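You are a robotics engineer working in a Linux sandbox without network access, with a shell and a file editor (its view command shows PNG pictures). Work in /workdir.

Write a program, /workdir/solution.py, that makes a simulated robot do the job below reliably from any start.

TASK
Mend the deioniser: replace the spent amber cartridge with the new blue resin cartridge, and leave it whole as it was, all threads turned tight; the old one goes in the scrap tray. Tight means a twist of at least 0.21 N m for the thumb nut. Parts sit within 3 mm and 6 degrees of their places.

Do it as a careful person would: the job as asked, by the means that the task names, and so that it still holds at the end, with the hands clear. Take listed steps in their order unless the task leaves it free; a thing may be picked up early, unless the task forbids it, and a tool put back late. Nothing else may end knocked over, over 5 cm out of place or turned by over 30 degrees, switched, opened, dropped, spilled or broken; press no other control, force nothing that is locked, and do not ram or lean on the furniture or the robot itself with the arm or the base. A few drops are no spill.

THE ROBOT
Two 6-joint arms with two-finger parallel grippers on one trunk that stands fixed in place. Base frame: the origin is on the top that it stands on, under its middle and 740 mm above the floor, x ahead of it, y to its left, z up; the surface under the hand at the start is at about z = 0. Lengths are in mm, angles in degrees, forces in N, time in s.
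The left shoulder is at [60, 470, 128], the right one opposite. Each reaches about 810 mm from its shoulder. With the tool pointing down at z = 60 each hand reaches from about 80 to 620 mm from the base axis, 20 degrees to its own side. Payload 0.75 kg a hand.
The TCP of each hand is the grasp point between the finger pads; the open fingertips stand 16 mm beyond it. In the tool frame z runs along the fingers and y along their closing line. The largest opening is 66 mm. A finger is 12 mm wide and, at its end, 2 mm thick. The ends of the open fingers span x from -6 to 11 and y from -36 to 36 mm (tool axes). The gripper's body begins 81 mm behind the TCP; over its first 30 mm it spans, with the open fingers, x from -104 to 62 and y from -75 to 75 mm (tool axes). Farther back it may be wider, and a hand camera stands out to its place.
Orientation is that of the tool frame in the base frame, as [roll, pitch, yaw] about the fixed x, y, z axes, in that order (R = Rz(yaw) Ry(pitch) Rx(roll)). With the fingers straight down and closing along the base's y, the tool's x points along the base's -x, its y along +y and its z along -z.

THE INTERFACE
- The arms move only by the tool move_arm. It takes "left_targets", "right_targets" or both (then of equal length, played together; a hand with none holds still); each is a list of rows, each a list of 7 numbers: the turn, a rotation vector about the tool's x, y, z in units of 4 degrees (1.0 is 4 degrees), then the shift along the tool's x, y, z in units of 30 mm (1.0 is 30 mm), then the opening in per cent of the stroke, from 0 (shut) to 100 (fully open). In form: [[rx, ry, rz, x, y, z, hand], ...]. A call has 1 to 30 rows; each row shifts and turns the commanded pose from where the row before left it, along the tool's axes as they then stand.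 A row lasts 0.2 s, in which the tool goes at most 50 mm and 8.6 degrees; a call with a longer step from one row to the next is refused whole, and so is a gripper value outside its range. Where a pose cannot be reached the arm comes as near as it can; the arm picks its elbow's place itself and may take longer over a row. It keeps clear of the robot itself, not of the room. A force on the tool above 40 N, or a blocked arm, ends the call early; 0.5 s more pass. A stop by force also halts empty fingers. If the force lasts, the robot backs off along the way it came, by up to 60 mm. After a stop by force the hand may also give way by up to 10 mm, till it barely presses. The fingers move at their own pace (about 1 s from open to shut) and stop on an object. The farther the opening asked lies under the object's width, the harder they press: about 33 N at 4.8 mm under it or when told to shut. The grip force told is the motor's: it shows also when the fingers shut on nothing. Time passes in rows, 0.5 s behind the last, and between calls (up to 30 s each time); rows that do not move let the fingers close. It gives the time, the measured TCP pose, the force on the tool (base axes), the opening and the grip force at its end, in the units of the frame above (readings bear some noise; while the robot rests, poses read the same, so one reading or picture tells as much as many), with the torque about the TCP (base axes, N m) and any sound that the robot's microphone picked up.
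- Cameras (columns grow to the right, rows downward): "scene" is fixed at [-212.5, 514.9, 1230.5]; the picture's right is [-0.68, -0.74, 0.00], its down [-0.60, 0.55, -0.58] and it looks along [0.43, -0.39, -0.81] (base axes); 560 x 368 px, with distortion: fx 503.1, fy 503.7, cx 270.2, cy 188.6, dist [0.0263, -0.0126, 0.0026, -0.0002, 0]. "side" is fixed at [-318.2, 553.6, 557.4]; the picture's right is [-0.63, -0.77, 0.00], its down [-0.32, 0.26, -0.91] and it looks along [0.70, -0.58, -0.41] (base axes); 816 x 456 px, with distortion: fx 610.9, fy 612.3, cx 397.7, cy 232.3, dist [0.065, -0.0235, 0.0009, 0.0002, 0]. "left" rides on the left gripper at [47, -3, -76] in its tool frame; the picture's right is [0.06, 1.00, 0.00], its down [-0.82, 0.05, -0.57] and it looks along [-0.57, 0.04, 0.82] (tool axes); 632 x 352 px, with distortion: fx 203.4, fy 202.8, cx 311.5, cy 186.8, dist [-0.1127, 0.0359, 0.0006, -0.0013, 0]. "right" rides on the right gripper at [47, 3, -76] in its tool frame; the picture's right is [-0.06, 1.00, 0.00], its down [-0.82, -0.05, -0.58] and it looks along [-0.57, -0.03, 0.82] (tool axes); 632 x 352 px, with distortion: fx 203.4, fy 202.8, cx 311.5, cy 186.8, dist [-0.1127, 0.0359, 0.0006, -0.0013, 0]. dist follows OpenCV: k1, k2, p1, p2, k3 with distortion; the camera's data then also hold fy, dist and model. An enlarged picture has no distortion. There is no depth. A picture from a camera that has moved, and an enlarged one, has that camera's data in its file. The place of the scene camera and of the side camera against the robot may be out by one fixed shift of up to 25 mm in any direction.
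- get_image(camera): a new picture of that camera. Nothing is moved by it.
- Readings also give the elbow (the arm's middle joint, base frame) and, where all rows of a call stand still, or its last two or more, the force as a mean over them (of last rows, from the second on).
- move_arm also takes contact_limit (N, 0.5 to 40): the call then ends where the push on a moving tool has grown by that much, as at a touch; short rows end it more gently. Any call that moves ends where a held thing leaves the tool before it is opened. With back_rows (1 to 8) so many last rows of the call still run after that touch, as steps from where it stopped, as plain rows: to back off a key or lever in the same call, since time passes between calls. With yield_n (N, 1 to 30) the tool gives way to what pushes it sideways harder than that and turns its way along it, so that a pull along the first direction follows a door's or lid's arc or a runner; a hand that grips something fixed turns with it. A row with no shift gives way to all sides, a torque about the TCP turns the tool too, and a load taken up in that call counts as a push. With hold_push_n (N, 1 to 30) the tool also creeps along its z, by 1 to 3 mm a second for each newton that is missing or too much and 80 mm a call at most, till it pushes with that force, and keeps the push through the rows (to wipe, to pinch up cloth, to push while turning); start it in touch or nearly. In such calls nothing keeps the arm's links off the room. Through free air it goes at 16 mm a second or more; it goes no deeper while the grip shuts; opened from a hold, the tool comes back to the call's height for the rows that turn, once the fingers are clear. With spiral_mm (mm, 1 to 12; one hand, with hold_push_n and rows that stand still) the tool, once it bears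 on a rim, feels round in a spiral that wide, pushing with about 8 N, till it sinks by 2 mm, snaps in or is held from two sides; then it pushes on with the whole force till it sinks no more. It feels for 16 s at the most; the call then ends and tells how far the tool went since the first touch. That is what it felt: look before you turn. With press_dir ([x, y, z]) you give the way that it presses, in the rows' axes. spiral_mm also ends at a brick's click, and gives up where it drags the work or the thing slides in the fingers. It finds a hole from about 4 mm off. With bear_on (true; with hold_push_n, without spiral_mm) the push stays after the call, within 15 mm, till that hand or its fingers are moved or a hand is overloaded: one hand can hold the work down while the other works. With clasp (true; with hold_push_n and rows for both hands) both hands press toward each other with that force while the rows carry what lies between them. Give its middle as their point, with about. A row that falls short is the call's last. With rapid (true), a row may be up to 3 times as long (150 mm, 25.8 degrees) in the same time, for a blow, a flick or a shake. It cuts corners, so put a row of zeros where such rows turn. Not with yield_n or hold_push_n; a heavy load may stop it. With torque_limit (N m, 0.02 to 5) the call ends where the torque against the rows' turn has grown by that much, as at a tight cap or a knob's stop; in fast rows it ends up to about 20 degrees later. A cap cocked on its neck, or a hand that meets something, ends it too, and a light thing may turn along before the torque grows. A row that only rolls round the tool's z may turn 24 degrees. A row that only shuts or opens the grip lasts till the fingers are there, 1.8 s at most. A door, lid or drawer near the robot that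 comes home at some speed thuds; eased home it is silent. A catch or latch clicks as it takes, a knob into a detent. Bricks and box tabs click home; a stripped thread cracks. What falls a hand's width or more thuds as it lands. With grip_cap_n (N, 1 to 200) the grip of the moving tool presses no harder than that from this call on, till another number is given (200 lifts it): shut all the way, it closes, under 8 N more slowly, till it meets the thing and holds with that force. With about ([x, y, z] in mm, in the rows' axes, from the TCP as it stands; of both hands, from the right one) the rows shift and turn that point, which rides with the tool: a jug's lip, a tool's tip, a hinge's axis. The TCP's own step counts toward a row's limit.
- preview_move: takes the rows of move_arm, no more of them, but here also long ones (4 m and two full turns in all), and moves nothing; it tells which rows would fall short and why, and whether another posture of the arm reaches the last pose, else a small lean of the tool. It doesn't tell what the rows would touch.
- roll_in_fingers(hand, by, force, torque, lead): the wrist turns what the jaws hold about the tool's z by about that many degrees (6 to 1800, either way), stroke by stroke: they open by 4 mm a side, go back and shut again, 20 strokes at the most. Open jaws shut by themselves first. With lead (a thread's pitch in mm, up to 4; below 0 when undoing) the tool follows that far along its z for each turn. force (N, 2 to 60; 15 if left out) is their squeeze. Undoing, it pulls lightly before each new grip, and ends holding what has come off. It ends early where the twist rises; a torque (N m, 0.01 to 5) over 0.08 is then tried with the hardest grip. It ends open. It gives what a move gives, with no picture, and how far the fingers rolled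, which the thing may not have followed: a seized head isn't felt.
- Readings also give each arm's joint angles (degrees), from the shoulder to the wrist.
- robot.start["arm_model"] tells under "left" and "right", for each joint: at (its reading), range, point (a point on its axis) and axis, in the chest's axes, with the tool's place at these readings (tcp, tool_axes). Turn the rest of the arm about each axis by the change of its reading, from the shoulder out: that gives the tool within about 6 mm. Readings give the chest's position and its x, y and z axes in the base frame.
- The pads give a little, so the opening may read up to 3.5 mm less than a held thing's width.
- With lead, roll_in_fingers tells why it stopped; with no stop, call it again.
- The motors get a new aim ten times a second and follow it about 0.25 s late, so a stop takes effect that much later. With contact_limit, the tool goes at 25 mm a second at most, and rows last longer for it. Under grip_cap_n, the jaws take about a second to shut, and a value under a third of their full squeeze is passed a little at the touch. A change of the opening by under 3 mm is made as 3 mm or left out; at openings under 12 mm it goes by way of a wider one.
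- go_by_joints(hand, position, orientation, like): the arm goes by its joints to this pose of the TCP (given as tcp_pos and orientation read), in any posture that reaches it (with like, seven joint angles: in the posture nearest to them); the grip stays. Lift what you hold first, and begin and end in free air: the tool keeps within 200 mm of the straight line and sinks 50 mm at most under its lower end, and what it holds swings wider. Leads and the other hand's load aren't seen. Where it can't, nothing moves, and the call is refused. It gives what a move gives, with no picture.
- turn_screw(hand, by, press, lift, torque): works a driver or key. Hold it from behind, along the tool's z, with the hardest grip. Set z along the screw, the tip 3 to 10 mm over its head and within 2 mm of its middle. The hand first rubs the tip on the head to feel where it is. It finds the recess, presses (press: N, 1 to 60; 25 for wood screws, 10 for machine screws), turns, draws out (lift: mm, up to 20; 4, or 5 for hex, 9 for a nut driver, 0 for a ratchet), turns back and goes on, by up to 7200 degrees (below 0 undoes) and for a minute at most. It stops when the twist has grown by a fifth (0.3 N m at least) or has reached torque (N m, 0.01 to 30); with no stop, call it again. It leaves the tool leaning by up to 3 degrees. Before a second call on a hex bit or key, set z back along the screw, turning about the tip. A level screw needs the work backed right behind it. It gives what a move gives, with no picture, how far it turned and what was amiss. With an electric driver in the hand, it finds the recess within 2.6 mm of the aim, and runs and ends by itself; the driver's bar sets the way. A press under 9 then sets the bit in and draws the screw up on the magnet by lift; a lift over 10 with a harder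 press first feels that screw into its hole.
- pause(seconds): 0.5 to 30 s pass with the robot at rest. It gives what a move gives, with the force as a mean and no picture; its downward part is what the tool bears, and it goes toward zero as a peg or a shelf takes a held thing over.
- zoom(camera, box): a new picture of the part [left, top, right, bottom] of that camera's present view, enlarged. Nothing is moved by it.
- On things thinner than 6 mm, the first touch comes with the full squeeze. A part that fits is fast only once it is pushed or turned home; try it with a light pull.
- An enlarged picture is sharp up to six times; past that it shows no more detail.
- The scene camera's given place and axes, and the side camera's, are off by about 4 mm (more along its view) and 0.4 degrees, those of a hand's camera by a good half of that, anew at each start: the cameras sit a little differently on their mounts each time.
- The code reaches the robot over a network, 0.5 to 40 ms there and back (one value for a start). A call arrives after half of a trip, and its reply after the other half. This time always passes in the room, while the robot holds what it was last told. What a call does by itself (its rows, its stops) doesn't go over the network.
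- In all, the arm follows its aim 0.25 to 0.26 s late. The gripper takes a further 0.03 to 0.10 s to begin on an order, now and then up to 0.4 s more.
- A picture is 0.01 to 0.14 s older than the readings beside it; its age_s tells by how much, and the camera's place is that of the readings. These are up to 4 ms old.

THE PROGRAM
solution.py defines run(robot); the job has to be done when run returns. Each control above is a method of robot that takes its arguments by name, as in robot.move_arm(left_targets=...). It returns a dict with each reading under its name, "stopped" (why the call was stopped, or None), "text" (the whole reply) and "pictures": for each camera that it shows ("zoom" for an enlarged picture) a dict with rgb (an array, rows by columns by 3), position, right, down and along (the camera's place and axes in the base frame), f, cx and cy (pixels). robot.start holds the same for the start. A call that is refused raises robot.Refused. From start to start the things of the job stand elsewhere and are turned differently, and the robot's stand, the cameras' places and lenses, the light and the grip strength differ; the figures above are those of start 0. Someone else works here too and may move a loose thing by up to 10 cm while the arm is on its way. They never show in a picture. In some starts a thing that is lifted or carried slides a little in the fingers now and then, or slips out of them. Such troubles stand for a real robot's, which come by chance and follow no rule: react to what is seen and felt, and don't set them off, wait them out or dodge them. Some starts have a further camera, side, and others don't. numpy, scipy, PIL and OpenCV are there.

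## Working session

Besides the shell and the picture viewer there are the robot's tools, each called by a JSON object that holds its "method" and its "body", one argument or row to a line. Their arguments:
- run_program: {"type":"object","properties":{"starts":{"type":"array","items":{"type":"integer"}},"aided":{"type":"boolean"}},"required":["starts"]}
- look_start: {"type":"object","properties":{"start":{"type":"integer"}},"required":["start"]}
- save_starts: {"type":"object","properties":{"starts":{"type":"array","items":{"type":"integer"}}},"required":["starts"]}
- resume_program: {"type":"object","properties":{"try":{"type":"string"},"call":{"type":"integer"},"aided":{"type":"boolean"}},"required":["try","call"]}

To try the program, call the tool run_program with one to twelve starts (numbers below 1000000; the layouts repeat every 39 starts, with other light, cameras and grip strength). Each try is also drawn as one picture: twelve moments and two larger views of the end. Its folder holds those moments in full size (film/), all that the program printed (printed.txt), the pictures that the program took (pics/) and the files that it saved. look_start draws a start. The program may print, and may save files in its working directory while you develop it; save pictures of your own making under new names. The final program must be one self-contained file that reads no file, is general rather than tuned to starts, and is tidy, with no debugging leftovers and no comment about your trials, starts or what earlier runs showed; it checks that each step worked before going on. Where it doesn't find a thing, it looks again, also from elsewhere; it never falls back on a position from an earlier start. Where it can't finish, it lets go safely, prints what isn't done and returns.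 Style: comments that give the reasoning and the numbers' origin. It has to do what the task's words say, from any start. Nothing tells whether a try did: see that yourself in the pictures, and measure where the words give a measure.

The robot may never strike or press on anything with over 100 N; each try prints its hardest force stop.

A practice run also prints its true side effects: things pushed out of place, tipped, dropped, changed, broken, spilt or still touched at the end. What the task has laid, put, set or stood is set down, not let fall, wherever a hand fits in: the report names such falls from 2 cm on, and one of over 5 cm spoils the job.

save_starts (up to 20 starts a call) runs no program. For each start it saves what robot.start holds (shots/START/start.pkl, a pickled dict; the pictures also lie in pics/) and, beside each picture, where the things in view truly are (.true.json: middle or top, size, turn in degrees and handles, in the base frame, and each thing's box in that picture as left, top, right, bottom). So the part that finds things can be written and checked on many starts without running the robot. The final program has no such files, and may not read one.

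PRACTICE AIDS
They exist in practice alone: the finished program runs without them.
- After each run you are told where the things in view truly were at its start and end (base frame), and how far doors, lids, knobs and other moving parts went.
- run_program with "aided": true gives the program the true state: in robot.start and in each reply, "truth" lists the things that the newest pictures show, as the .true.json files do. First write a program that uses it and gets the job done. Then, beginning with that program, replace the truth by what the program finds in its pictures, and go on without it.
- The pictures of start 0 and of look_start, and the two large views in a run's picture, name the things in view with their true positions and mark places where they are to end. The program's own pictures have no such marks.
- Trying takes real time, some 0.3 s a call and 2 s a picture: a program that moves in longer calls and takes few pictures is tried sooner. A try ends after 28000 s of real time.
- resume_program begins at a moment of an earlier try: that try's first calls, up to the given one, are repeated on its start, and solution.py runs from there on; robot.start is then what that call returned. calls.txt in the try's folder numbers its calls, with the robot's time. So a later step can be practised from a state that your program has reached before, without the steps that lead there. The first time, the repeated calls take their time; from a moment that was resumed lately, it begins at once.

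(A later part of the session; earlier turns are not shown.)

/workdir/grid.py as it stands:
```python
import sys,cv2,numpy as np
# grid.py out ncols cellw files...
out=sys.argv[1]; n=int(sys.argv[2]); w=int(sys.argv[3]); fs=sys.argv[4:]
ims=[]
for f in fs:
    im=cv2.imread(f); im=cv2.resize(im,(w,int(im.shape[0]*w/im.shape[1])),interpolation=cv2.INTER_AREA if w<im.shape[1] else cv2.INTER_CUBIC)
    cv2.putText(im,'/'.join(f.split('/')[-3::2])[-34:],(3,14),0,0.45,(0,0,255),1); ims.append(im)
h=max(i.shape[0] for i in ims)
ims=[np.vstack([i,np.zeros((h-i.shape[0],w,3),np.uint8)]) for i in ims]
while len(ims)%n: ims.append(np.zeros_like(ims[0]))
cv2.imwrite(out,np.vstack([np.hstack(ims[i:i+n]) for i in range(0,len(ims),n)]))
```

{"method": "run_program", "body": {
  "starts": [0]
}}

```text
start 0: the program ran to its end; ended at 42 s after 62 calls; force stops 0; side effects: none; picture: runs/004_start0/film.png
truly, at the start (base frame, mm): deioniser base middle [277.0, 216.0, 67.0], turned -105.0 degrees; carbon cartridge middle [292.0, 272.0, 64.0], turned -105.0 degrees; blue resin cartridge middle [445.0, 102.0, 42.0], turned -34.0 degrees; fine filter cartridge middle [262.0, 160.0, 64.0], turned -105.0 degrees; deioniser head middle [277.0, 216.0, 105.0], turned -105.0 degrees; pressure sleeve middle [302.0, 313.0, 118.0], turned -105.0 degrees; pressure sleeve middle [252.0, 119.0, 118.0], turned -105.0 degrees; thumb nut middle [302.0, 313.0, 131.0], turned -105.0 degrees; thumb nut middle [252.0, 119.0, 131.0], turned -105.0 degrees; spent amber cartridge middle [277.0, 216.0, 64.0], turned -105.0 degrees; spent tray top [336.0, -62.0, 4.0], turned -101.0 degrees; sealing ring middle [265.0, -430.0, 16.0], turned -90.0 degrees; sonde body middle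 [390.0, -430.0, 38.0], turned -90.0 degrees; seal rest middle [265.0, -430.0, 7.0], turned -90.0 degrees; battery middle [298.0, -305.0, 30.0], turned -90.0 degrees; battery middle [252.0, -305.0, 30.0], turned -90.0 degrees
truly, at the end (base frame, mm): deioniser base middle [277.0, 216.0, 67.0], turned -105.0 degrees; carbon cartridge middle [292.0, 272.0, 64.0], turned -105.0 degrees; blue resin cartridge middle [445.0, 102.0, 42.0], turned -34.0 degrees; fine filter cartridge middle [262.0, 160.0, 64.0], turned -105.0 degrees; deioniser head middle [277.0, 216.0, 105.0], turned -105.0 degrees; pressure sleeve middle [302.0, 313.0, 118.0], turned -105.0 degrees; pressure sleeve middle [252.0, 119.0, 118.0], turned -105.0 degrees; thumb nut middle [302.0, 313.0, 131.0], turned -105.0 degrees; thumb nut middle [252.0, 119.0, 131.0], turned -105.0 degrees; spent amber cartridge middle [277.0, 216.0, 64.0], turned -105.0 degrees; spent tray top [336.0, -62.0, 4.0], turned -101.0 degrees; sealing ring middle [265.0, -430.0, 16.0], turned -90.0 degrees; sonde body middle [390.0, -430.0, 38.0], turned -90.0 degrees; seal rest middle [265.0, -430.0, 7.0], turned -90.0 degrees; battery middle [298.0, -305.0, 30.0], turned -90.0 degrees; battery middle [252.0, -305.0, 30.0], turned -90.0 degrees
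 30.3 [293.0, 218.6, 227.8] [179.5, -0.6, 179.8] [0.3, 0.6, 1.0] [0.09, 0.08, -0.02] 66.0 None [] 0.24
1 [0. 0. 0. 0. 0. 1.] -> 31.0 [293.2, 218.4, 227.7] [179.6, -0.5, 179.8] [-0.2, 0.1, 1.4] [0.07, 0.05, -0.04] 66.0 None [] 0.25
1 [0. 0. 0. 0. 0. 1.] -> 31.7 [293.6, 218.1, 226.8] [179.7, -0.4, 179.8] [0.1, 0.3, 2.4] [0.09, 0.04, -0.01] 66.0 None [] 0.25
1 [0. 0. 0. 0. 0. 1.] -> 32.5 [293.4, 218.6, 225.2] [179.6, -0.5, 179.8] [1.1, 0.2, 2.8] [0.07, 0.04, -0.02] 66.0 None [] 0.25
1 [0. 0. 0. 0. 0. 1.] -> 33.2 [293.6, 218.4, 224.8] [179.6, -0.5, 179.8] [0.0, -0.3, 2.6] [0.08, 0.01, -0.04] 66.0 None [] 0.26
1 [ 0.  0.  0.  0.  0. -1.] -> 33.9 [293.4, 218.3, 223.9] [179.6, -0.5, 179.8] [1.0, -0.4, 0.9] [-0.03, -0.02, -0.01] 66.0 None [] 0.26
1 [ 0.  0.  0.  0.  0. -1.] -> 34.6 [293.1, 218.7, 223.9] [179.4, -0.6, 179.8] [0.3, 0.9, 0.0] [-0.05, -0.04, -0.07] 66.0 None [] 0.41
1 [ 0.  0.  0.  0.  0. -1.] -> 35.3 [292.6, 219.2, 223.8] [179.3, -0.8, 179.8] [-0.2, 0.0, -0.3] [-0.06, -0.06, -0.05] 66.0 None [] 0.26
1 [ 0.  0.  0.  0.  0. -1.] -> 36.0 [292.1, 219.6, 223.9] [179.2, -0.9, 179.8] [-0.9, 1.7, -1.2] [-0.04, -0.07, -0.09] 66.0 None [] 0.21
1 [ 0.  0.  0.  0.  0. -1.] -> 36.7 [291.8, 219.8, 224.1] [179.1, -1.0, 179.8] [-2.4, 2.9, -2.3] [-0.05, -0.06, -0.05] 66.0 None [] 0.21
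1 [ 0.  0.  0.  0.  0. -1.] -> 37.4 [291.5, 219.7, 225.5] [179.1, -1.0, 179.8] [-2.3, 3.3, -2.7] [-0.04, -0.07, -0.08] 66.0 None [] 0.21
1 [ 0.  0.  0.  0.  0. -1.] -> 38.1 [291.4, 219.7, 225.7] [179.1, -1.0, 179.8] [-1.5, 3.1, -1.8] [-0.04, -0.08, -0.07] 66.0 None [] 0.2
1 [ 0.  0.  0.  0.  0. -1.] -> 38.9 [292.0, 219.4, 227.2] [179.1, -0.9, 179.8] [-2.2, 3.8, -3.0] [-0.05, -0.08, -0.07] 66.0 None [] 0.23
taken dict_keys(['stopped', 'text', 'taken', 'pictures'])
1.80 times; it has an f, cx and cy of its own dict_keys(['stopped', 'text', '1.80 times; it has an f, cx and cy of its own', 'pictures'])
1 [0 0 0 0 0 0] -> 40.4 [292.2, 218.8, 228.3] [179.1, -0.9, 179.7] [-0.1, 1.1, -0.6] [0.04, 0.09, -0.06] 0.0 None [] 0.44
1 [0 0 0 0 0 0] -> 41.7 [291.7, 219.2, 228.5] [179.0, -1.1, 179.7] [-1.5, 3.2, -2.1] [-0.07, -0.01, -0.01] 33.0 None [] 0.34
{'stopped': None, 'text': 'left hand would fall short: row 1, 2 (row 1: the arm is stretched; short by 86.0 mm and 0.0 degrees; no clear posture reaches the last pose from here)', 'left hand would fall short': 'row 1, 2 (row 1: the arm is stretched; short by 86.0 mm and 0.0 degrees; no clear posture reaches the last pose from here)', 'pictures': {}}
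```

```bash
cd /workdir; d=$(ls -d runs/* | tail -1); cat $d/printed.txt; ls $d/pics
```

```text
/workdir/runs/004_start0 True 3.13.15 (main, Aug  5 2026, 12:25:43) [GCC 15.3.0] ['Refused', 'start']
[293.6, 298.7, 320.1] [179.4, -0.8, 179.8]
1 [0 0 0 0 0 0] -> 0.8 [293.6, 298.7, 320.1] [179.4, -0.8, 179.8] [-1.5, 0.2, -1.8] [0.03, -0.04, 0.03] 66.0 None [] 0.27
t: 0.8
left_tcp_pos: [293.6, 298.7, 320.1]
left_orientation: [179.4, -0.8, 179.8]
left_wrist_force: [-1.5, 0.2, -1.8]
left_mean force: [-0.39, 0.37, -0.57]
left_wrist_torque: [0.03, -0.04, 0.03]
left_grip_width: 66.0
left_gripper_force: 0.1
left_joint angles: [36.2, -10.1, 0.0, 83.4, 0.0, 107.7, 36.0]
left_elbow: [65.1, 465.8, 434.0]
right_tcp_pos: [300.0, -469.9, 324.4]
right_orientation: [-179.9, -1.0, -179.9]
right_wrist_force: [-0.3, -0.7, -0.8]
right_mean force: [-0.68, 0.03, -0.63]
right_wrist_torque: [-0.03, -0.07, 0.01]
right_grip_width: 66.0
right_gripper_force: 0.1
right_joint angles: [0.1, -19.0, 0.0, 91.0, -0.1, 109.1, 0.0]
right_elbow: [18.0, -469.8, 431.0]
left joints allow a turn about the tool's z of: [210.0, -130.0]
chest position: [0.0, -0.1, 128.0]
chest axes: [[1.0, 0.0, 0.0], [0.0, 1.0, 0.0], [0.0, 0.0, 1.0]]
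dict_keys(['stopped', 'text', 't', 'left_tcp_pos', 'left_orientation', 'left_wrist_force', 'left_mean force', 'left_wrist_torque', 'left_grip_width', 'left_gripper_force', 'left_joint angles', 'left_elbow', 'right_tcp_pos', 'right_orientation', 'right_wrist_force', 'right_mean force', 'right_wrist_torque', 'right_grip_width', 'right_gripper_force', 'right_joint angles', 'right_elbow', "left joints allow a turn about the tool's z of", 'chest position', 'chest axes', 'pictures'])
1 [0 0 0 0 0 0] -> 1.5 [293.6, 298.7, 320.1] [179.4, -0.8, 179.8] [-1.5, 0.4, -0.3] [-0.03, -0.06, 0.0] 66.0 None [] 0.23
1 [0 0 0 0 0 0] -> 2.2 [293.6, 298.7, 320.1] [179.4, -0.8, 179.8] [-1.0, -0.1, -0.6] [0.03, -0.07, 0.03] 66.0 None [] 0.24
3 [  0.   0.   0.   0. -82.  90.] -> 3.3 [291.3, 218.1, 234.2] [179.6, -0.4, 179.7] [1.2, -0.9, 1.5] [0.05, 0.01, -0.06] 66.0 None [] 0.42
1 [0 0 0 0 0 0] -> 4.0 [291.4, 217.7, 233.5] [179.6, -0.4, 179.7] [0.2, -0.1, 1.9] [0.08, 0.04, -0.11] 66.0 None [] 0.25
1 [0 0 0 0 0 0] -> 4.7 [291.4, 217.7, 233.3] [179.6, -0.4, 179.7] [0.7, 0.0, 1.7] [0.05, 0.05, -0.07] 66.0 None [] 0.25
1 [0. 0. 0. 1. 0. 0.] -> 5.4 [291.5, 217.9, 232.6] [179.6, -0.5, 179.7] [0.5, -0.2, 2.1] [0.07, 0.0, -0.05] 66.0 None [] 0.24
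1 [0. 0. 0. 1. 0. 0.] -> 6.1 [291.3, 217.9, 231.8] [179.6, -0.5, 179.8] [2.1, 0.5, 3.2] [0.08, 0.02, -0.06] 66.0 None [] 0.43
1 [0. 0. 0. 1. 0. 0.] -> 6.8 [290.9, 218.1, 231.0] [179.5, -0.6, 179.8] [1.4, -1.2, 2.4] [0.05, 0.07, -0.06] 66.0 None [] 0.24
1 [0. 0. 0. 1. 0. 0.] -> 7.5 [290.6, 218.2, 230.5] [179.4, -0.6, 179.8] [1.7, -1.2, 2.0] [0.04, 0.02, -0.05] 66.0 None [] 0.24
1 [0. 0. 0. 1. 0. 0.] -> 8.3 [289.4, 217.5, 230.4] [179.4, -0.6, 179.8] [2.1, -2.4, 2.5] [0.01, -0.03, -0.1] 66.0 None [] 0.26
1 [0. 0. 0. 1. 0. 0.] -> 9.0 [289.0, 218.0, 229.2] [179.2, -0.8, 179.9] [4.7, -2.2, 1.8] [0.02, 0.02, -0.04] 66.0 None [] 0.23
1 [0. 0. 0. 1. 0. 0.] -> 9.7 [287.6, 217.6, 228.7] [179.1, -0.9, 179.9] [3.6, -3.5, 2.3] [0.03, 0.02, -0.05] 66.0 None [] 0.25
1 [0. 0. 0. 1. 0. 0.] -> 10.4 [287.5, 217.6, 228.7] [179.1, -0.9, 179.8] [3.6, -2.9, 2.0] [0.05, -0.01, -0.07] 66.0 None [] 0.26
1 [ 0.  0.  0. -1.  0.  0.] -> 11.1 [287.5, 217.7, 228.6] [179.1, -0.9, 179.8] [3.5, -2.7, 3.2] [0.02, 0.03, -0.08] 66.0 None [] 0.25
1 [ 0.  0.  0. -1.  0.  0.] -> 11.8 [287.4, 217.7, 228.6] [179.1, -0.9, 179.8] [1.0, -1.0, 0.7] [0.03, 0.01, -0.02] 66.0 None [] 0.36
1 [ 0.  0.  0. -1.  0.  0.] -> 12.5 [287.5, 217.6, 228.6] [179.2, -0.9, 179.8] [0.6, -1.0, 1.0] [0.07, 0.07, 0.0] 66.0 None [] 0.21
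1 [ 0.  0.  0. -1.  0.  0.] -> 13.2 [287.5, 217.6, 228.6] [179.2, -0.9, 179.8] [0.6, -1.1, 0.9] [0.07, 0.02, 0.06] 66.0 None [] 0.23
1 [ 0.  0.  0. -1.  0.  0.] -> 13.9 [287.6, 217.6, 228.6] [179.2, -0.8, 179.8] [-1.0, 0.5, -0.3] [0.05, 0.03, 0.04] 66.0 None [] 0.22
1 [ 0.  0.  0. -1.  0.  0.] -> 14.7 [288.1, 218.0, 228.6] [179.2, -0.8, 179.9] [-2.7, 2.3, -1.3] [0.01, -0.03, 0.07] 66.0 None [] 0.22
1 [ 0.  0.  0. -1.  0.  0.] -> 15.4 [288.4, 218.3, 228.7] [179.2, -0.8, 179.9] [-2.6, 2.8, -1.5] [0.0, 0.0, 0.07] 66.0 None [] 0.22
1 [ 0.  0.  0. -1.  0.  0.] -> 16.1 [289.3, 218.2, 227.7] [179.1, -0.9, 179.9] [-4.6, 2.7, -2.7] [-0.01, -0.02, 0.07] 66.0 None [] 0.24
1 [0. 0. 0. 0. 1. 0.] -> 16.8 [289.7, 218.4, 227.8] [179.1, -0.9, 179.9] [-1.2, 1.1, -1.4] [0.03, -0.02, 0.09] 66.0 None [] 0.23
1 [0. 0. 0. 0. 1. 0.] -> 17.5 [290.2, 218.9, 227.9] [179.1, -0.9, 179.9] [-1.9, 0.9, -0.9] [0.0, -0.03, 0.07] 66.0 None [] 0.32
1 [0. 0. 0. 0. 1. 0.] -> 18.2 [291.1, 219.6, 228.0] [179.1, -0.9, 179.9] [0.3, -0.6, -0.6] [0.0, -0.02, 0.05] 66.0 None [] 0.2
1 [0. 0. 0. 0. 1. 0.] -> 18.9 [292.0, 220.7, 228.0] [179.1, -0.9, 179.8] [1.6, -2.2, 0.3] [-0.01, 0.02, 0.04] 66.0 None [] 0.21
1 [0. 0. 0. 0. 1. 0.] -> 19.6 [292.1, 220.8, 227.9] [179.1, -0.9, 179.8] [1.6, -1.8, 1.2] [-0.01, -0.01, 0.05] 66.0 None [] 0.2
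1 [0. 0. 0. 0. 1. 0.] -> 20.4 [293.0, 221.7, 227.9] [179.1, -0.9, 179.9] [3.6, -3.8, 1.5] [0.05, 0.01, 0.07] 66.0 None [] 0.23
1 [0. 0. 0. 0. 1. 0.] -> 21.1 [292.3, 222.2, 227.1] [179.0, -1.1, 179.8] [2.9, -5.0, 2.4] [0.06, 0.01, 0.08] 66.0 None [] 0.21
1 [0. 0. 0. 0. 1. 0.] -> 21.8 [293.0, 223.0, 227.0] [179.0, -1.1, 179.9] [3.3, -3.7, 1.8] [0.09, 0.0, 0.05] 66.0 None [] 0.22
1 [ 0.  0.  0.  0. -1.  0.] -> 22.5 [292.9, 223.1, 227.0] [179.0, -1.1, 179.9] [3.4, -4.2, 2.2] [0.04, 0.01, 0.08] 66.0 None [] 0.23
1 [ 0.  0.  0.  0. -1.  0.] -> 23.2 [292.9, 223.2, 227.0] [179.0, -1.1, 179.9] [2.0, -2.1, 0.8] [0.01, 0.02, 0.03] 66.0 None [] 0.34
1 [ 0.  0.  0.  0. -1.  0.] -> 23.9 [292.9, 223.2, 227.0] [179.0, -1.1, 179.9] [0.2, -0.4, -1.1] [0.0, -0.05, -0.01] 66.0 None [] 0.24
1 [ 0.  0.  0.  0. -1.  0.] -> 24.6 [292.9, 223.1, 227.1] [179.0, -1.0, 179.9] [-1.8, 1.5, -1.4] [-0.01, 0.0, -0.01] 66.0 None [] 0.23
1 [ 0.  0.  0.  0. -1.  0.] -> 25.3 [292.9, 223.1, 227.1] [179.0, -1.0, 179.9] [-1.2, 2.0, -1.8] [0.01, -0.07, -0.07] 66.0 None [] 0.24
1 [ 0.  0.  0.  0. -1.  0.] -> 26.1 [292.8, 222.3, 227.5] [179.1, -1.0, 179.8] [-2.0, 4.4, -3.4] [-0.04, -0.05, -0.08] 66.0 None [] 0.23
1 [ 0.  0.  0.  0. -1.  0.] -> 26.8 [292.2, 221.5, 228.4] [179.1, -0.9, 179.8] [-3.0, 4.1, -3.0] [-0.08, -0.09, -0.07] 66.0 None [] 0.22
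1 [ 0.  0.  0.  0. -1.  0.] -> 27.5 [292.2, 221.4, 228.5] [179.2, -0.9, 179.8] [-3.1, 3.2, -2.1] [-0.01, -0.06, -0.05] 66.0 None [] 0.22
1 [0. 0. 0. 0. 0. 1.] -> 28.2 [292.2, 221.3, 228.6] [179.2, -0.9, 179.8] [-2.9, 2.9, -1.4] [0.05, 0.01, -0.1] 66.0 None [] 0.24
1 [0. 0. 0. 0. 0. 1.] -> 28.9 [292.0, 220.0, 228.6] [179.3, -0.8, 179.8] [-2.2, 2.8, -0.3] [0.08, 0.04, -0.08] 66.0 None [] 0.4
1 [0. 0. 0. 0. 0. 1.] -> 29.6 [292.5, 219.3, 228.5] [179.4, -0.6, 179.8] [-0.1, 1.6, 0.8] [0.05, 0.04, -0.06] 66.0 None [] 0.22
1 [0. 0. 0. 0. 0. 1.] -> 30.3 [293.0, 218.6, 227.8] [179.5, -0.6, 179.8] [0.3, 0.6, 1.0] [0.09, 0.08, -0.02] 66.0 None [] 0.24
1 [0. 0. 0. 0. 0. 1.] -> 31.0 [293.2, 218.4, 227.7] [179.6, -0.5, 179.8] [-0.2, 0.1, 1.4] [0.07, 0.05, -0.04] 66.0 None [] 0.25
1 [0. 0. 0. 0. 0. 1.] -> 31.7 [293.6, 218.1, 226.8] [179.7, -0.4, 179.8] [0.1, 0.3, 2.4] [0.09, 0.04, -0.01] 66.0 None [] 0.25
1 [0. 0. 0. 0. 0. 1.] -> 32.5 [293.4, 218.6, 225.2] [179.6, -0.5, 179.8] [1.1, 0.2, 2.8] [0.07, 0.04, -0.02] 66.0 None [] 0.25
1 [0. 0. 0. 0. 0. 1.] -> 33.2 [293.6, 218.4, 224.8] [179.6, -0.5, 179.8] [0.0, -0.3, 2.6] [0.08, 0.01, -0.04] 66.0 None [] 0.26
1 [ 0.  0.  0.  0.  0. -1.] -> 33.9 [293.4, 218.3, 223.9] [179.6, -0.5, 179.8] [1.0, -0.4, 0.9] [-0.03, -0.02, -0.01] 66.0 None [] 0.26
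1 [ 0.  0.  0.  0.  0. -1.] -> 34.6 [293.1, 218.7, 223.9] [179.4, -0.6, 179.8] [0.3, 0.9, 0.0] [-0.05, -0.04, -0.07] 66.0 None [] 0.41
1 [ 0.  0.  0.  0.  0. -1.] -> 35.3 [292.6, 219.2, 223.8] [179.3, -0.8, 179.8] [-0.2, 0.0, -0.3] [-0.06, -0.06, -0.05] 66.0 None [] 0.26
1 [ 0.  0.  0.  0.  0. -1.] -> 36.0 [292.1, 219.6, 223.9] [179.2, -0.9, 179.8] [-0.9, 1.7, -1.2] [-0.04, -0.07, -0.09] 66.0 None [] 0.21
1 [ 0.  0.  0.  0.  0. -1.] -> 36.7 [291.8, 219.8, 224.1] [179.1, -1.0, 179.8] [-2.4, 2.9, -2.3] [-0.05, -0.06, -0.05] 66.0 None [] 0.21
1 [ 0.  0.  0.  0.  0. -1.] -> 37.4 [291.5, 219.7, 225.5] [179.1, -1.0, 179.8] [-2.3, 3.3, -2.7] [-0.04, -0.07, -0.08] 66.0 None [] 0.21
1 [ 0.  0.  0.  0.  0. -1.] -> 38.1 [291.4, 219.7, 225.7] [179.1, -1.0, 179.8] [-1.5, 3.1, -1.8] [-0.04, -0.08, -0.07] 66.0 None [] 0.2
1 [ 0.  0.  0.  0.  0. -1.] -> 38.9 [292.0, 219.4, 227.2] [179.1, -0.9, 179.8] [-2.2, 3.8, -3.0] [-0.05, -0.08, -0.07] 66.0 None [] 0.23
taken dict_keys(['stopped', 'text', 'taken', 'pictures'])
1.80 times; it has an f, cx and cy of its own dict_keys(['stopped', 'text', '1.80 times; it has an f, cx and cy of its own', 'pictures'])
1 [0 0 0 0 0 0] -> 40.4 [292.2, 218.8, 228.3] [179.1, -0.9, 179.7] [-0.1, 1.1, -0.6] [0.04, 0.09, -0.06] 0.0 None [] 0.44
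1 [0 0 0 0 0 0] -> 41.7 [291.7, 219.2, 228.5] [179.0, -1.1, 179.7] [-1.5, 3.2, -2.1] [-0.07, -0.01, -0.01] 33.0 None [] 0.34
{'stopped': None, 'text': 'left hand would fall short: row 1, 2 (row 1: the arm is stretched; short by 86.0 mm and 0.0 degrees; no clear posture reaches the last pose from here)', 'left hand would fall short': 'row 1, 2 (row 1: the arm is stretched; short by 86.0 mm and 0.0 degrees; no clear posture reaches the last pose from here)', 'pictures': {}}
000_left.json
000_left.png
000_right.json
000_right.png
000_scene.json
000_scene.png
000_side.json
000_side.png
061_left.json
061_left.png
062_zoom.json
062_zoom.png
065_left.json
065_left.png
066_zoom.json
066_zoom.png
068_left.json
068_left.png
```

```bash
cd /workdir; d=runs/004_start0/pics; python3 grid.py v/g.png 2 948 $d/061_left.png $d/062_zoom.png $d/065_left.png $d/066_zoom.png $d/068_left.png; cat $d/061_left.json $d/062_zoom.json $d/066_zoom.json
```

```text
{"position": [246.5, 216.0, 303.5], "right": [-0.056, 0.9983, 0.0166], "down": [0.8259, 0.0369, 0.5626], "along": [0.5609, 0.0452, -0.8266], "f": 203.4, "cx": 311.5, "cy": 186.8, "fy": 202.8, "dist": [-0.1127, 0.0359, 0.0006, -0.0013, 0], "model": "radial", "age_s": 0.079}{"position": [246.5, 216.0, 303.5], "right": [-0.056, 0.9983, 0.0166], "down": [0.8259, 0.0369, 0.5626], "along": [0.5609, 0.0452, -0.8266], "f": 365.7, "cx": 305.5, "cy": 370.6, "age_s": 0.089}{"position": [246.8, 215.5, 304.5], "right": [-0.055, 0.9984, 0.0166], "down": [0.8258, 0.0363, 0.5628], "along": [0.5613, 0.0447, -0.8264], "f": 1167.1, "cx": 318.6, "cy": 332.4, "age_s": 0.093}
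```

View /workdir/v/g.png

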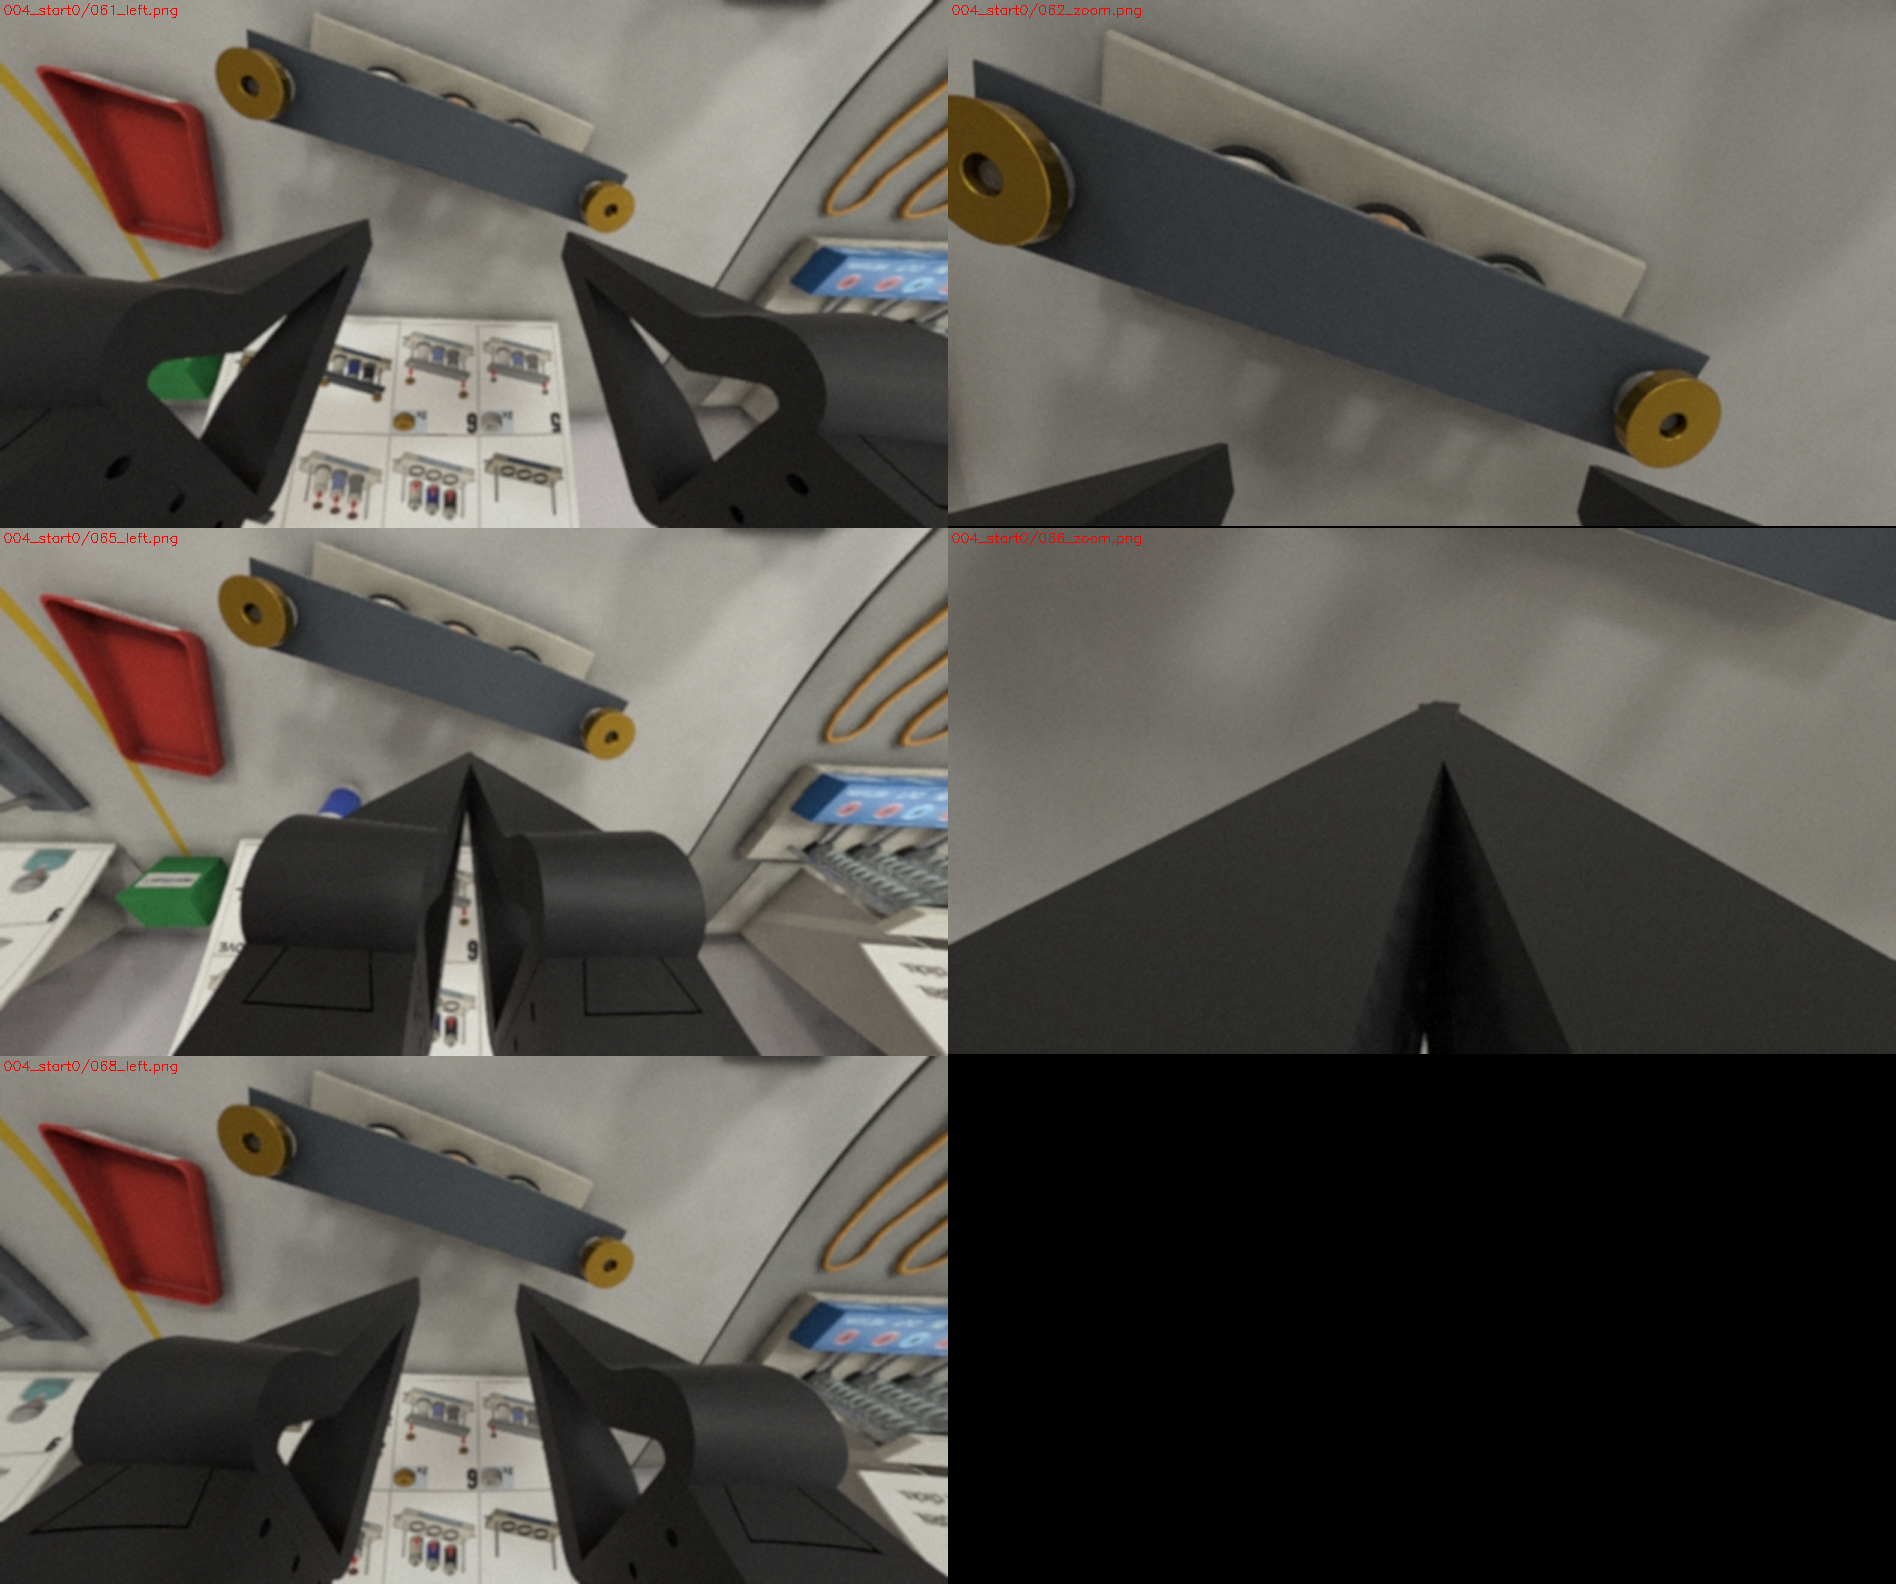

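```bash
mkdir -p /workdir/dev; cd /workdir; cat > dev/arm0.py <<'E'
import numpy as np, cv2, time
from scipy.spatial.transform import Rotation as Rot
np.set_printoptions(precision=2,suppress=True,linewidth=200)
def rv(v): return Rot.from_rotvec(v).as_matrix()
def vr(R): return Rot.from_matrix(R).as_rotvec()
def T_(R,p):
    T=np.eye(4); T[:3,:3]=R; T[:3,3]=p; return T
def down(p,yaw,tilt=0):
    return T_(rv([0,0,np.radians(yaw)])@np.diag([-1.,1,-1])@rv([0,np.radians(tilt),0]),p)
class Arm:
    def __init__(s,robot,side='left'):
        s.robot=robot; s.side=side; s.take(robot.start); s.cmd=s.T.copy(); s.open=s.r[side+'_grip_width']/.66
        import pickle
        s.m=robot.start['arm_model'][side] if 'arm_model' in robot.start else pickle.load(open('/workdir/shots/0/start.pkl','rb'))['arm_model'][side]
    def take(s,r):
        s.r=r; s.T=T_(Rot.from_euler('xyz',r[s.side+'_orientation'],degrees=True).as_matrix(),r[s.side+'_tcp_pos']); s.q=np.array(r[s.side+'_joint angles'])
    def fk(s,q):
        m=s.m; G=np.eye(4); ax=[];pt=[]
        for j in (0,1,3,4,5,6):
            a=np.array(m['axis'][j]); p=np.array(m['point'][j])+[0,0,128]
            ax.append(G[:3,:3]@a); pt.append(G[:3,:3]@p+G[:3,3])
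            R=rv(a*np.radians(q[j]-m['at'][j])); G=G@T_(R,p-R@p)
        T=G@T_(np.array(m['tool_axes']).T,np.array(m['tcp'])+[0,0,128])
        J=np.array([np.r_[np.cross(a,T[:3,3]-p),a] for a,p in zip(ax,pt)]).T
        return T,J
    def play(s,poses,**k):
        rows=[]; c=s.cmd
        for T in poses:
            D=np.linalg.inv(c)@T; rows.append([*np.degrees(vr(D[:3,:3]))/4,*D[:3,3]/30,s.open]); c=T
        r=s.robot.move_arm(**{s.side+'_targets':[[float(x) for x in w] for w in rows]},**k); s.take(r); s.cmd=c.copy()
        if r['stopped']: s.cmd=s.T.copy()
        return r
    def go(s,T,step=35,turn=7,**k):
        w=vr(T[:3,:3]@s.cmd[:3,:3].T); d=T[:3,3]-s.cmd[:3,3]
        n=int(max(1,np.ceil(max(np.linalg.norm(d)/step,np.degrees(np.linalg.norm(w))/turn))))
        P=[T_(rv(w*i/n)@s.cmd[:3,:3],s.cmd[:3,3]+d*i/n) for i in range(1,n+1)]
        for i in range(0,n,30):
            r=s.play(P[i:i+30],**k)
            if r['stopped']: break
        return r
    def off(s,T,dq):
        J=s.fk(s.q)[1]; t=J@np.radians(dq)
        return T_(rv(t[3:])@T[:3,:3],T[:3,3]+t[:3])
    def err(s,T=None):
        T=s.cmd if T is None else T
        t=np.r_[s.T[:3,3]-T[:3,3],vr(s.T[:3,:3]@T[:3,:3].T)]
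        return t[:3],np.degrees(t[3:]),np.degrees(np.linalg.solve(s.fk(s.q)[1],t))
E
cat > solution.py <<'E'
import sys; sys.path.insert(0,'/workdir/dev')
from arm0 import *
def run(robot):
    a=Arm(robot)
    T0=down([300,200,230],0)
    a.go(T0)
    print('fk',a.fk(a.q)[0][:3,3]-a.T[:3,3])
    for sg in (1,-1,1,-1):
        for k in (0.5,1,1.5,2,2.5,3,2.5,2,1.5,1,.5,0):
            a.play([a.off(T0,sg*k*np.ones(6)*0.6)])
            print(sg*k*.6,a.err(T0)[2],a.err()[2],a.r['left_mean force'] if 'left_mean force' in a.r else a.r['left_wrist_force'])
    rng=np.random.default_rng(0)
    for A,n,rep in ((1.2,14,2),(1.2,28,1),(2,28,1),(.8,14,1)):
        print(A,n,rep)
        for i in range(6):
            T=down(np.array([300,200,230])+rng.normal(size=3)*8,0)
            a.go(T); e0=a.err()
            P=[]
            for k in range(n): P+=[a.off(T,np.ones(6)*A*(1-k/n)*(-1)**k)]*rep
            a.play(P+[T,T])
            print(e0[0],e0[2],'->',*a.err())
E
```

```text
(no output)
```

{"method": "run_program", "body": {
  "starts": [0,5]
}}

```text
start 0: the program crashed; ended at 123 s after 75 calls; force stops 0; side effects: none; picture: runs/005_start0/film.png
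truly, at the start (base frame, mm): deioniser base middle [277.0, 216.0, 67.0], turned -105.0 degrees; carbon cartridge middle [292.0, 272.0, 64.0], turned -105.0 degrees; blue resin cartridge middle [445.0, 102.0, 42.0], turned -34.0 degrees; fine filter cartridge middle [262.0, 160.0, 64.0], turned -105.0 degrees; deioniser head middle [277.0, 216.0, 105.0], turned -105.0 degrees; pressure sleeve middle [302.0, 313.0, 118.0], turned -105.0 degrees; pressure sleeve middle [252.0, 119.0, 118.0], turned -105.0 degrees; thumb nut middle [302.0, 313.0, 131.0], turned -105.0 degrees; thumb nut middle [252.0, 119.0, 131.0], turned -105.0 degrees; spent amber cartridge middle [277.0, 216.0, 64.0], turned -105.0 degrees; spent tray top [336.0, -62.0, 4.0], turned -101.0 degrees; sealing ring middle [265.0, -430.0, 16.0], turned -90.0 degrees; sonde body middle [390.0, -430.0, 38.0], turned -90.0 degrees; seal rest middle [265.0, -430.0, 7.0], turned -90.0 degrees; battery middle [298.0, -305.0, 30.0], turned -90.0 degrees; battery middle [252.0, -305.0, 30.0], turned -90.0 degrees
truly, at the end (base frame, mm): deioniser base middle [277.0, 216.0, 67.0], turned -105.0 degrees; carbon cartridge middle [292.0, 272.0, 64.0], turned -105.0 degrees; blue resin cartridge middle [445.0, 102.0, 42.0], turned -34.0 degrees; fine filter cartridge middle [262.0, 160.0, 64.0], turned -105.0 degrees; deioniser head middle [277.0, 216.0, 105.0], turned -105.0 degrees; pressure sleeve middle [302.0, 313.0, 118.0], turned -105.0 degrees; pressure sleeve middle [252.0, 119.0, 118.0], turned -105.0 degrees; thumb nut middle [302.0, 313.0, 131.0], turned -105.0 degrees; thumb nut middle [252.0, 119.0, 131.0], turned -105.0 degrees; spent amber cartridge middle [277.0, 216.0, 64.0], turned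 -105.0 degrees; spent tray top [336.0, -62.0, 4.0], turned -101.0 degrees; sealing ring middle [265.0, -430.0, 16.0], turned -90.0 degrees; sonde body middle [390.0, -430.0, 38.0], turned -90.0 degrees; seal rest middle [265.0, -430.0, 7.0], turned -90.0 degrees; leaflet middle [609.0, 164.0, 133.0], turned -90.0 degrees; battery middle [298.0, -305.0, 30.0], turned -90.0 degrees
4  0.06 -0.28] [0.2, 0.0, 2.4]
0.0 [-0.37 -0.36 -0.29 -0.17 -0.05 -0.37] [-0.37 -0.36 -0.29 -0.17 -0.05 -0.37] [1.1, -0.5, 2.7]
1.2 14 2
[-0.01  3.36 -1.82] [-0.24 -0.34  0.76 -0.2  -0.2  -0.25] -> [ 1.59 -1.04 -1.42] [ 0.3 -0.1  0. ] [ 0.07  0.45 -0.28 -0.27 -0.02  0.07]
[1.56 0.49 0.81] [-0.11 -0.   -0.15 -0.22 -0.05 -0.22] -> [-0.04 -0.81 -1.09] [0.4 0.  0. ] [ 0.23  0.31 -0.17 -0.26  0.16  0.23]
[ 0.07 -3.78 -1.27] [ 0.54  0.74 -0.65 -0.27  0.21  0.75] -> [-0.43  0.62 -3.37] [0.5 0.4 0.1] [ 0.01  0.29  0.29 -0.05  0.05  0.11]
[ 1.82  1.19 -7.73] [-0.28  0.98  0.31 -0.11  0.06 -0.39] -> [ 0.32 -1.01 -2.13] [ 0.4  0.1 -0. ] [ 0.16  0.44 -0.12 -0.18  0.05  0.16]
[ 3.1  -1.25 -2.33] [-0.17  0.91 -0.63 -0.16  0.23 -0.26] -> [ 0.5   0.95 -2.83] [0.6 0.2 0.1] [-0.03  0.33  0.16 -0.22  0.1   0.07]
[-2.34  1.35 -2.47] [ 0.25 -0.23  0.75 -0.18 -0.15  0.35] -> [-0.14 -0.25 -2.27] [0.5 0.2 0.1] [ 0.14  0.36 -0.   -0.17  0.15  0.24]
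1.2 28 1
[ 0.71 -3.04 -3.37] [ 0.35  0.86 -0.39 -0.18  0.03  0.65] -> [ 0.41 -0.24 -1.77] [ 0.3  0.1 -0. ] [ 0.05  0.28  0.01 -0.13  0.    0.05]
[-0.63  2.92 -1.71] [-0.16 -0.31  0.71 -0.13 -0.11 -0.17] -> [ 1.47 -0.78 -2.11] [0.4 0.  0.2] [ 0.06  0.5  -0.22 -0.27  0.02  0.25]
[ 1.17 -2.45 -2.65] [ 0.26  0.8  -0.48 -0.26  0.12  0.46] -> [ 1.67 -0.85 -2.15] [0.5 0.1 0.2] [ 0.04  0.63 -0.37 -0.26  0.17  0.24]
[ 2.77 -1.74 -4.06] [ 0.02  0.95 -0.37 -0.31 -0.05  0.12] -> [-0.03  0.26 -2.96] [0.6 0.1 0.2] [ 0.15  0.31  0.2  -0.31  0.02  0.35]
[ 0.88 -1.53 -2.23] [ 0.22  0.68 -0.39 -0.31  0.23  0.42] -> [ 0.68  0.37 -1.33] [0.5 0.  0.1] [ 0.06  0.28 -0.08 -0.32  0.18  0.16]
[-2.93  0.78 -1.54] [ 0.46 -0.43  0.81 -0.35 -0.29  0.65] -> [ 0.37 -0.32 -2.14] [0.6 0.1 0.2] [ 0.17  0.43 -0.11 -0.32  0.19  0.36]
2 28 1
Traceback (most recent call last):
  File "solution.py", line 20, in run
    a.play(P+[T,T])
    ~~~~~~^^^^^^^^^
  File "/workdir/dev/arm0.py", line 30, in play
    r=s.robot.move_arm(**{s.side+'_targets':[[float(x) for x in w] for w in rows]},**k); s.take(r); s.cmd=c.copy()
Refused: row 2 steps farther than a row can; nothing moved

start 5: the program crashed; ended at 126 s after 75 calls; force stops 0; side effects: none; picture: runs/005_start5/film.png
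truly, at the start (base frame, mm): deioniser base middle [193.0, 173.0, 67.0], turned -30.0 degrees; carbon cartridge middle [143.0, 202.0, 64.0], turned -30.0 degrees; blue resin cartridge middle [414.0, 352.0, 42.0], turned 103.0 degrees; fine filter cartridge middle [243.0, 143.0, 64.0], turned -30.0 degrees; deioniser head middle [193.0, 173.0, 105.0], turned -30.0 degrees; pressure sleeve middle [107.0, 223.0, 118.0], turned -30.0 degrees; pressure sleeve middle [279.0, 122.0, 118.0], turned -30.0 degrees; thumb nut middle [107.0, 223.0, 131.0], turned -30.0 degrees; thumb nut middle [279.0, 122.0, 131.0], turned -30.0 degrees; spent amber cartridge middle [193.0, 173.0, 64.0], turned -30.0 degrees; spent tray top [402.0, -50.0, 4.0], turned -73.0 degrees; sealing ring middle [265.0, -430.0, 16.0], turned -90.0 degrees; sonde body middle [390.0, -430.0, 38.0], turned -90.0 degrees; seal rest middle [265.0, -430.0, 7.0], turned -90.0 degrees; battery middle [298.0, -305.0, 30.0], turned -90.0 degrees; battery middle [252.0, -305.0, 30.0], turned -90.0 degrees
truly, at the end (base frame, mm): deioniser base middle [193.0, 173.0, 67.0], turned -30.0 degrees; carbon cartridge middle [143.0, 202.0, 64.0], turned -30.0 degrees; blue resin cartridge middle [414.0, 352.0, 42.0], turned 103.0 degrees; fine filter cartridge middle [243.0, 143.0, 64.0], turned -30.0 degrees; deioniser head middle [193.0, 173.0, 105.0], turned -30.0 degrees; pressure sleeve middle [107.0, 223.0, 118.0], turned -30.0 degrees; pressure sleeve middle [279.0, 122.0, 118.0], turned -30.0 degrees; thumb nut middle [107.0, 223.0, 131.0], turned -30.0 degrees; thumb nut middle [279.0, 122.0, 131.0], turned -30.0 degrees; spent amber cartridge middle [193.0, 173.0, 64.0], turned -30.0 degrees; spent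 tray top [402.0, -50.0, 4.0], turned -73.0 degrees; sealing ring middle [265.0, -430.0, 16.0], turned -90.0 degrees; sonde body middle [390.0, -430.0, 38.0], turned -90.0 degrees; seal rest middle [265.0, -430.0, 7.0], turned -90.0 degrees; battery middle [298.0, -305.0, 30.0], turned -90.0 degrees; battery middle [252.0, -305.0, 30.0], turned -90.0 degrees
] [1.7, -0.4, 2.3]
0.0 [-0.25 -0.24 -0.35 -0.4  -0.16 -0.06] [-0.25 -0.24 -0.35 -0.4  -0.16 -0.06] [0.2, -0.7, 2.2]
1.2 14 2
[ 0.49  3.76 -1.92] [-0.19 -0.41  0.87 -0.49 -0.35  0.01] -> [ 0.39 -0.84 -1.62] [ 0.3 -0.  -0.1] [ 0.15  0.32 -0.07 -0.2  -0.02  0.05]
[0.66 2.39 0.51] [-0.22 -0.11  0.03 -0.2   0.3  -0.32] -> [-0.04  0.59 -4.09] [ 0.6  0.1 -0.1] [ 0.12  0.25  0.48 -0.32 -0.21  0.02]
[ 0.27 -3.28 -2.37] [ 0.51  0.74 -0.45 -0.34  0.08  0.61] -> [-0.13  0.72 -2.87] [ 0.5  0.1 -0. ] [ 0.09  0.18  0.33 -0.27 -0.08  0.09]
[ 2.52  0.99 -6.83] [-0.28  0.67  0.51 -0.23 -0.45 -0.48] -> [ 0.82  1.89 -3.73] [ 0.9  0.2 -0.2] [-0.06  0.37  0.28 -0.43  0.17 -0.26]
[ 4.   -0.15 -2.63] [-0.35  0.91 -0.57 -0.23  0.25 -0.45] -> [ 0.4  -0.35 -1.73] [0.3 0.  0. ] [ 0.09  0.26  0.02 -0.19 -0.05  0.1 ]
[-2.14  1.75 -2.57] [ 0.18 -0.27  0.81 -0.18 -0.17  0.18] -> [ 0.16  0.45 -5.57] [ 0.8  0.2 -0.1] [ 0.14  0.46  0.51 -0.37 -0.23  0.04]
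1.2 28 1
[ 0.31 -1.84 -4.37] [ 0.39  0.6   0.12 -0.4  -0.27  0.39] -> [ 0.61  0.86 -2.87] [0.6 0.3 0.2] [-0.06  0.39  0.08 -0.19  0.17  0.14]
[ 0.37  4.42 -2.31] [-0.41 -0.15  0.64 -0.19  0.16 -0.21] -> [ 0.47  0.82 -3.41] [ 0.7  0.3 -0. ] [-0.    0.42  0.13 -0.25  0.17 -0.01]
[ 2.37 -3.05 -4.65] [ 0.18  1.24 -0.64 -0.25  0.12  0.09] -> [ 0.87 -0.45 -3.75] [0.6 0.3 0.1] [ 0.05  0.62 -0.04 -0.18  0.07  0.15]
[ 2.97 -0.04 -4.16] [-0.22  0.67 -0.02 -0.25 -0.21 -0.22] -> [-0.23  0.66 -2.26] [ 0.7  0.3 -0.1] [ 0.08  0.36  0.01 -0.22  0.36 -0.02]
[ 0.68 -1.63 -1.23] [ 0.22  0.71 -0.62 -0.23  0.49  0.11] -> [ 0.08 -0.53 -1.73] [0.3 0.  0.1] [ 0.15  0.24  0.04 -0.19 -0.05  0.25]
[-2.43  0.48 -1.94] [ 0.38 -0.18  0.6  -0.26 -0.11  0.58] -> [ 1.87  0.78 -2.14] [0.5 0.1 0.1] [-0.16  0.42 -0.1  -0.26  0.12 -0.06]
2 28 1
Traceback (most recent call last):
  File "solution.py", line 20, in run
    a.play(P+[T,T])
    ~~~~~~^^^^^^^^^
  File "/workdir/dev/arm0.py", line 30, in play
    r=s.robot.move_arm(**{s.side+'_targets':[[float(x) for x in w] for w in rows]},**k); s.take(r); s.cmd=c.copy()
Refused: row 2 steps farther than a row can; nothing moved
```

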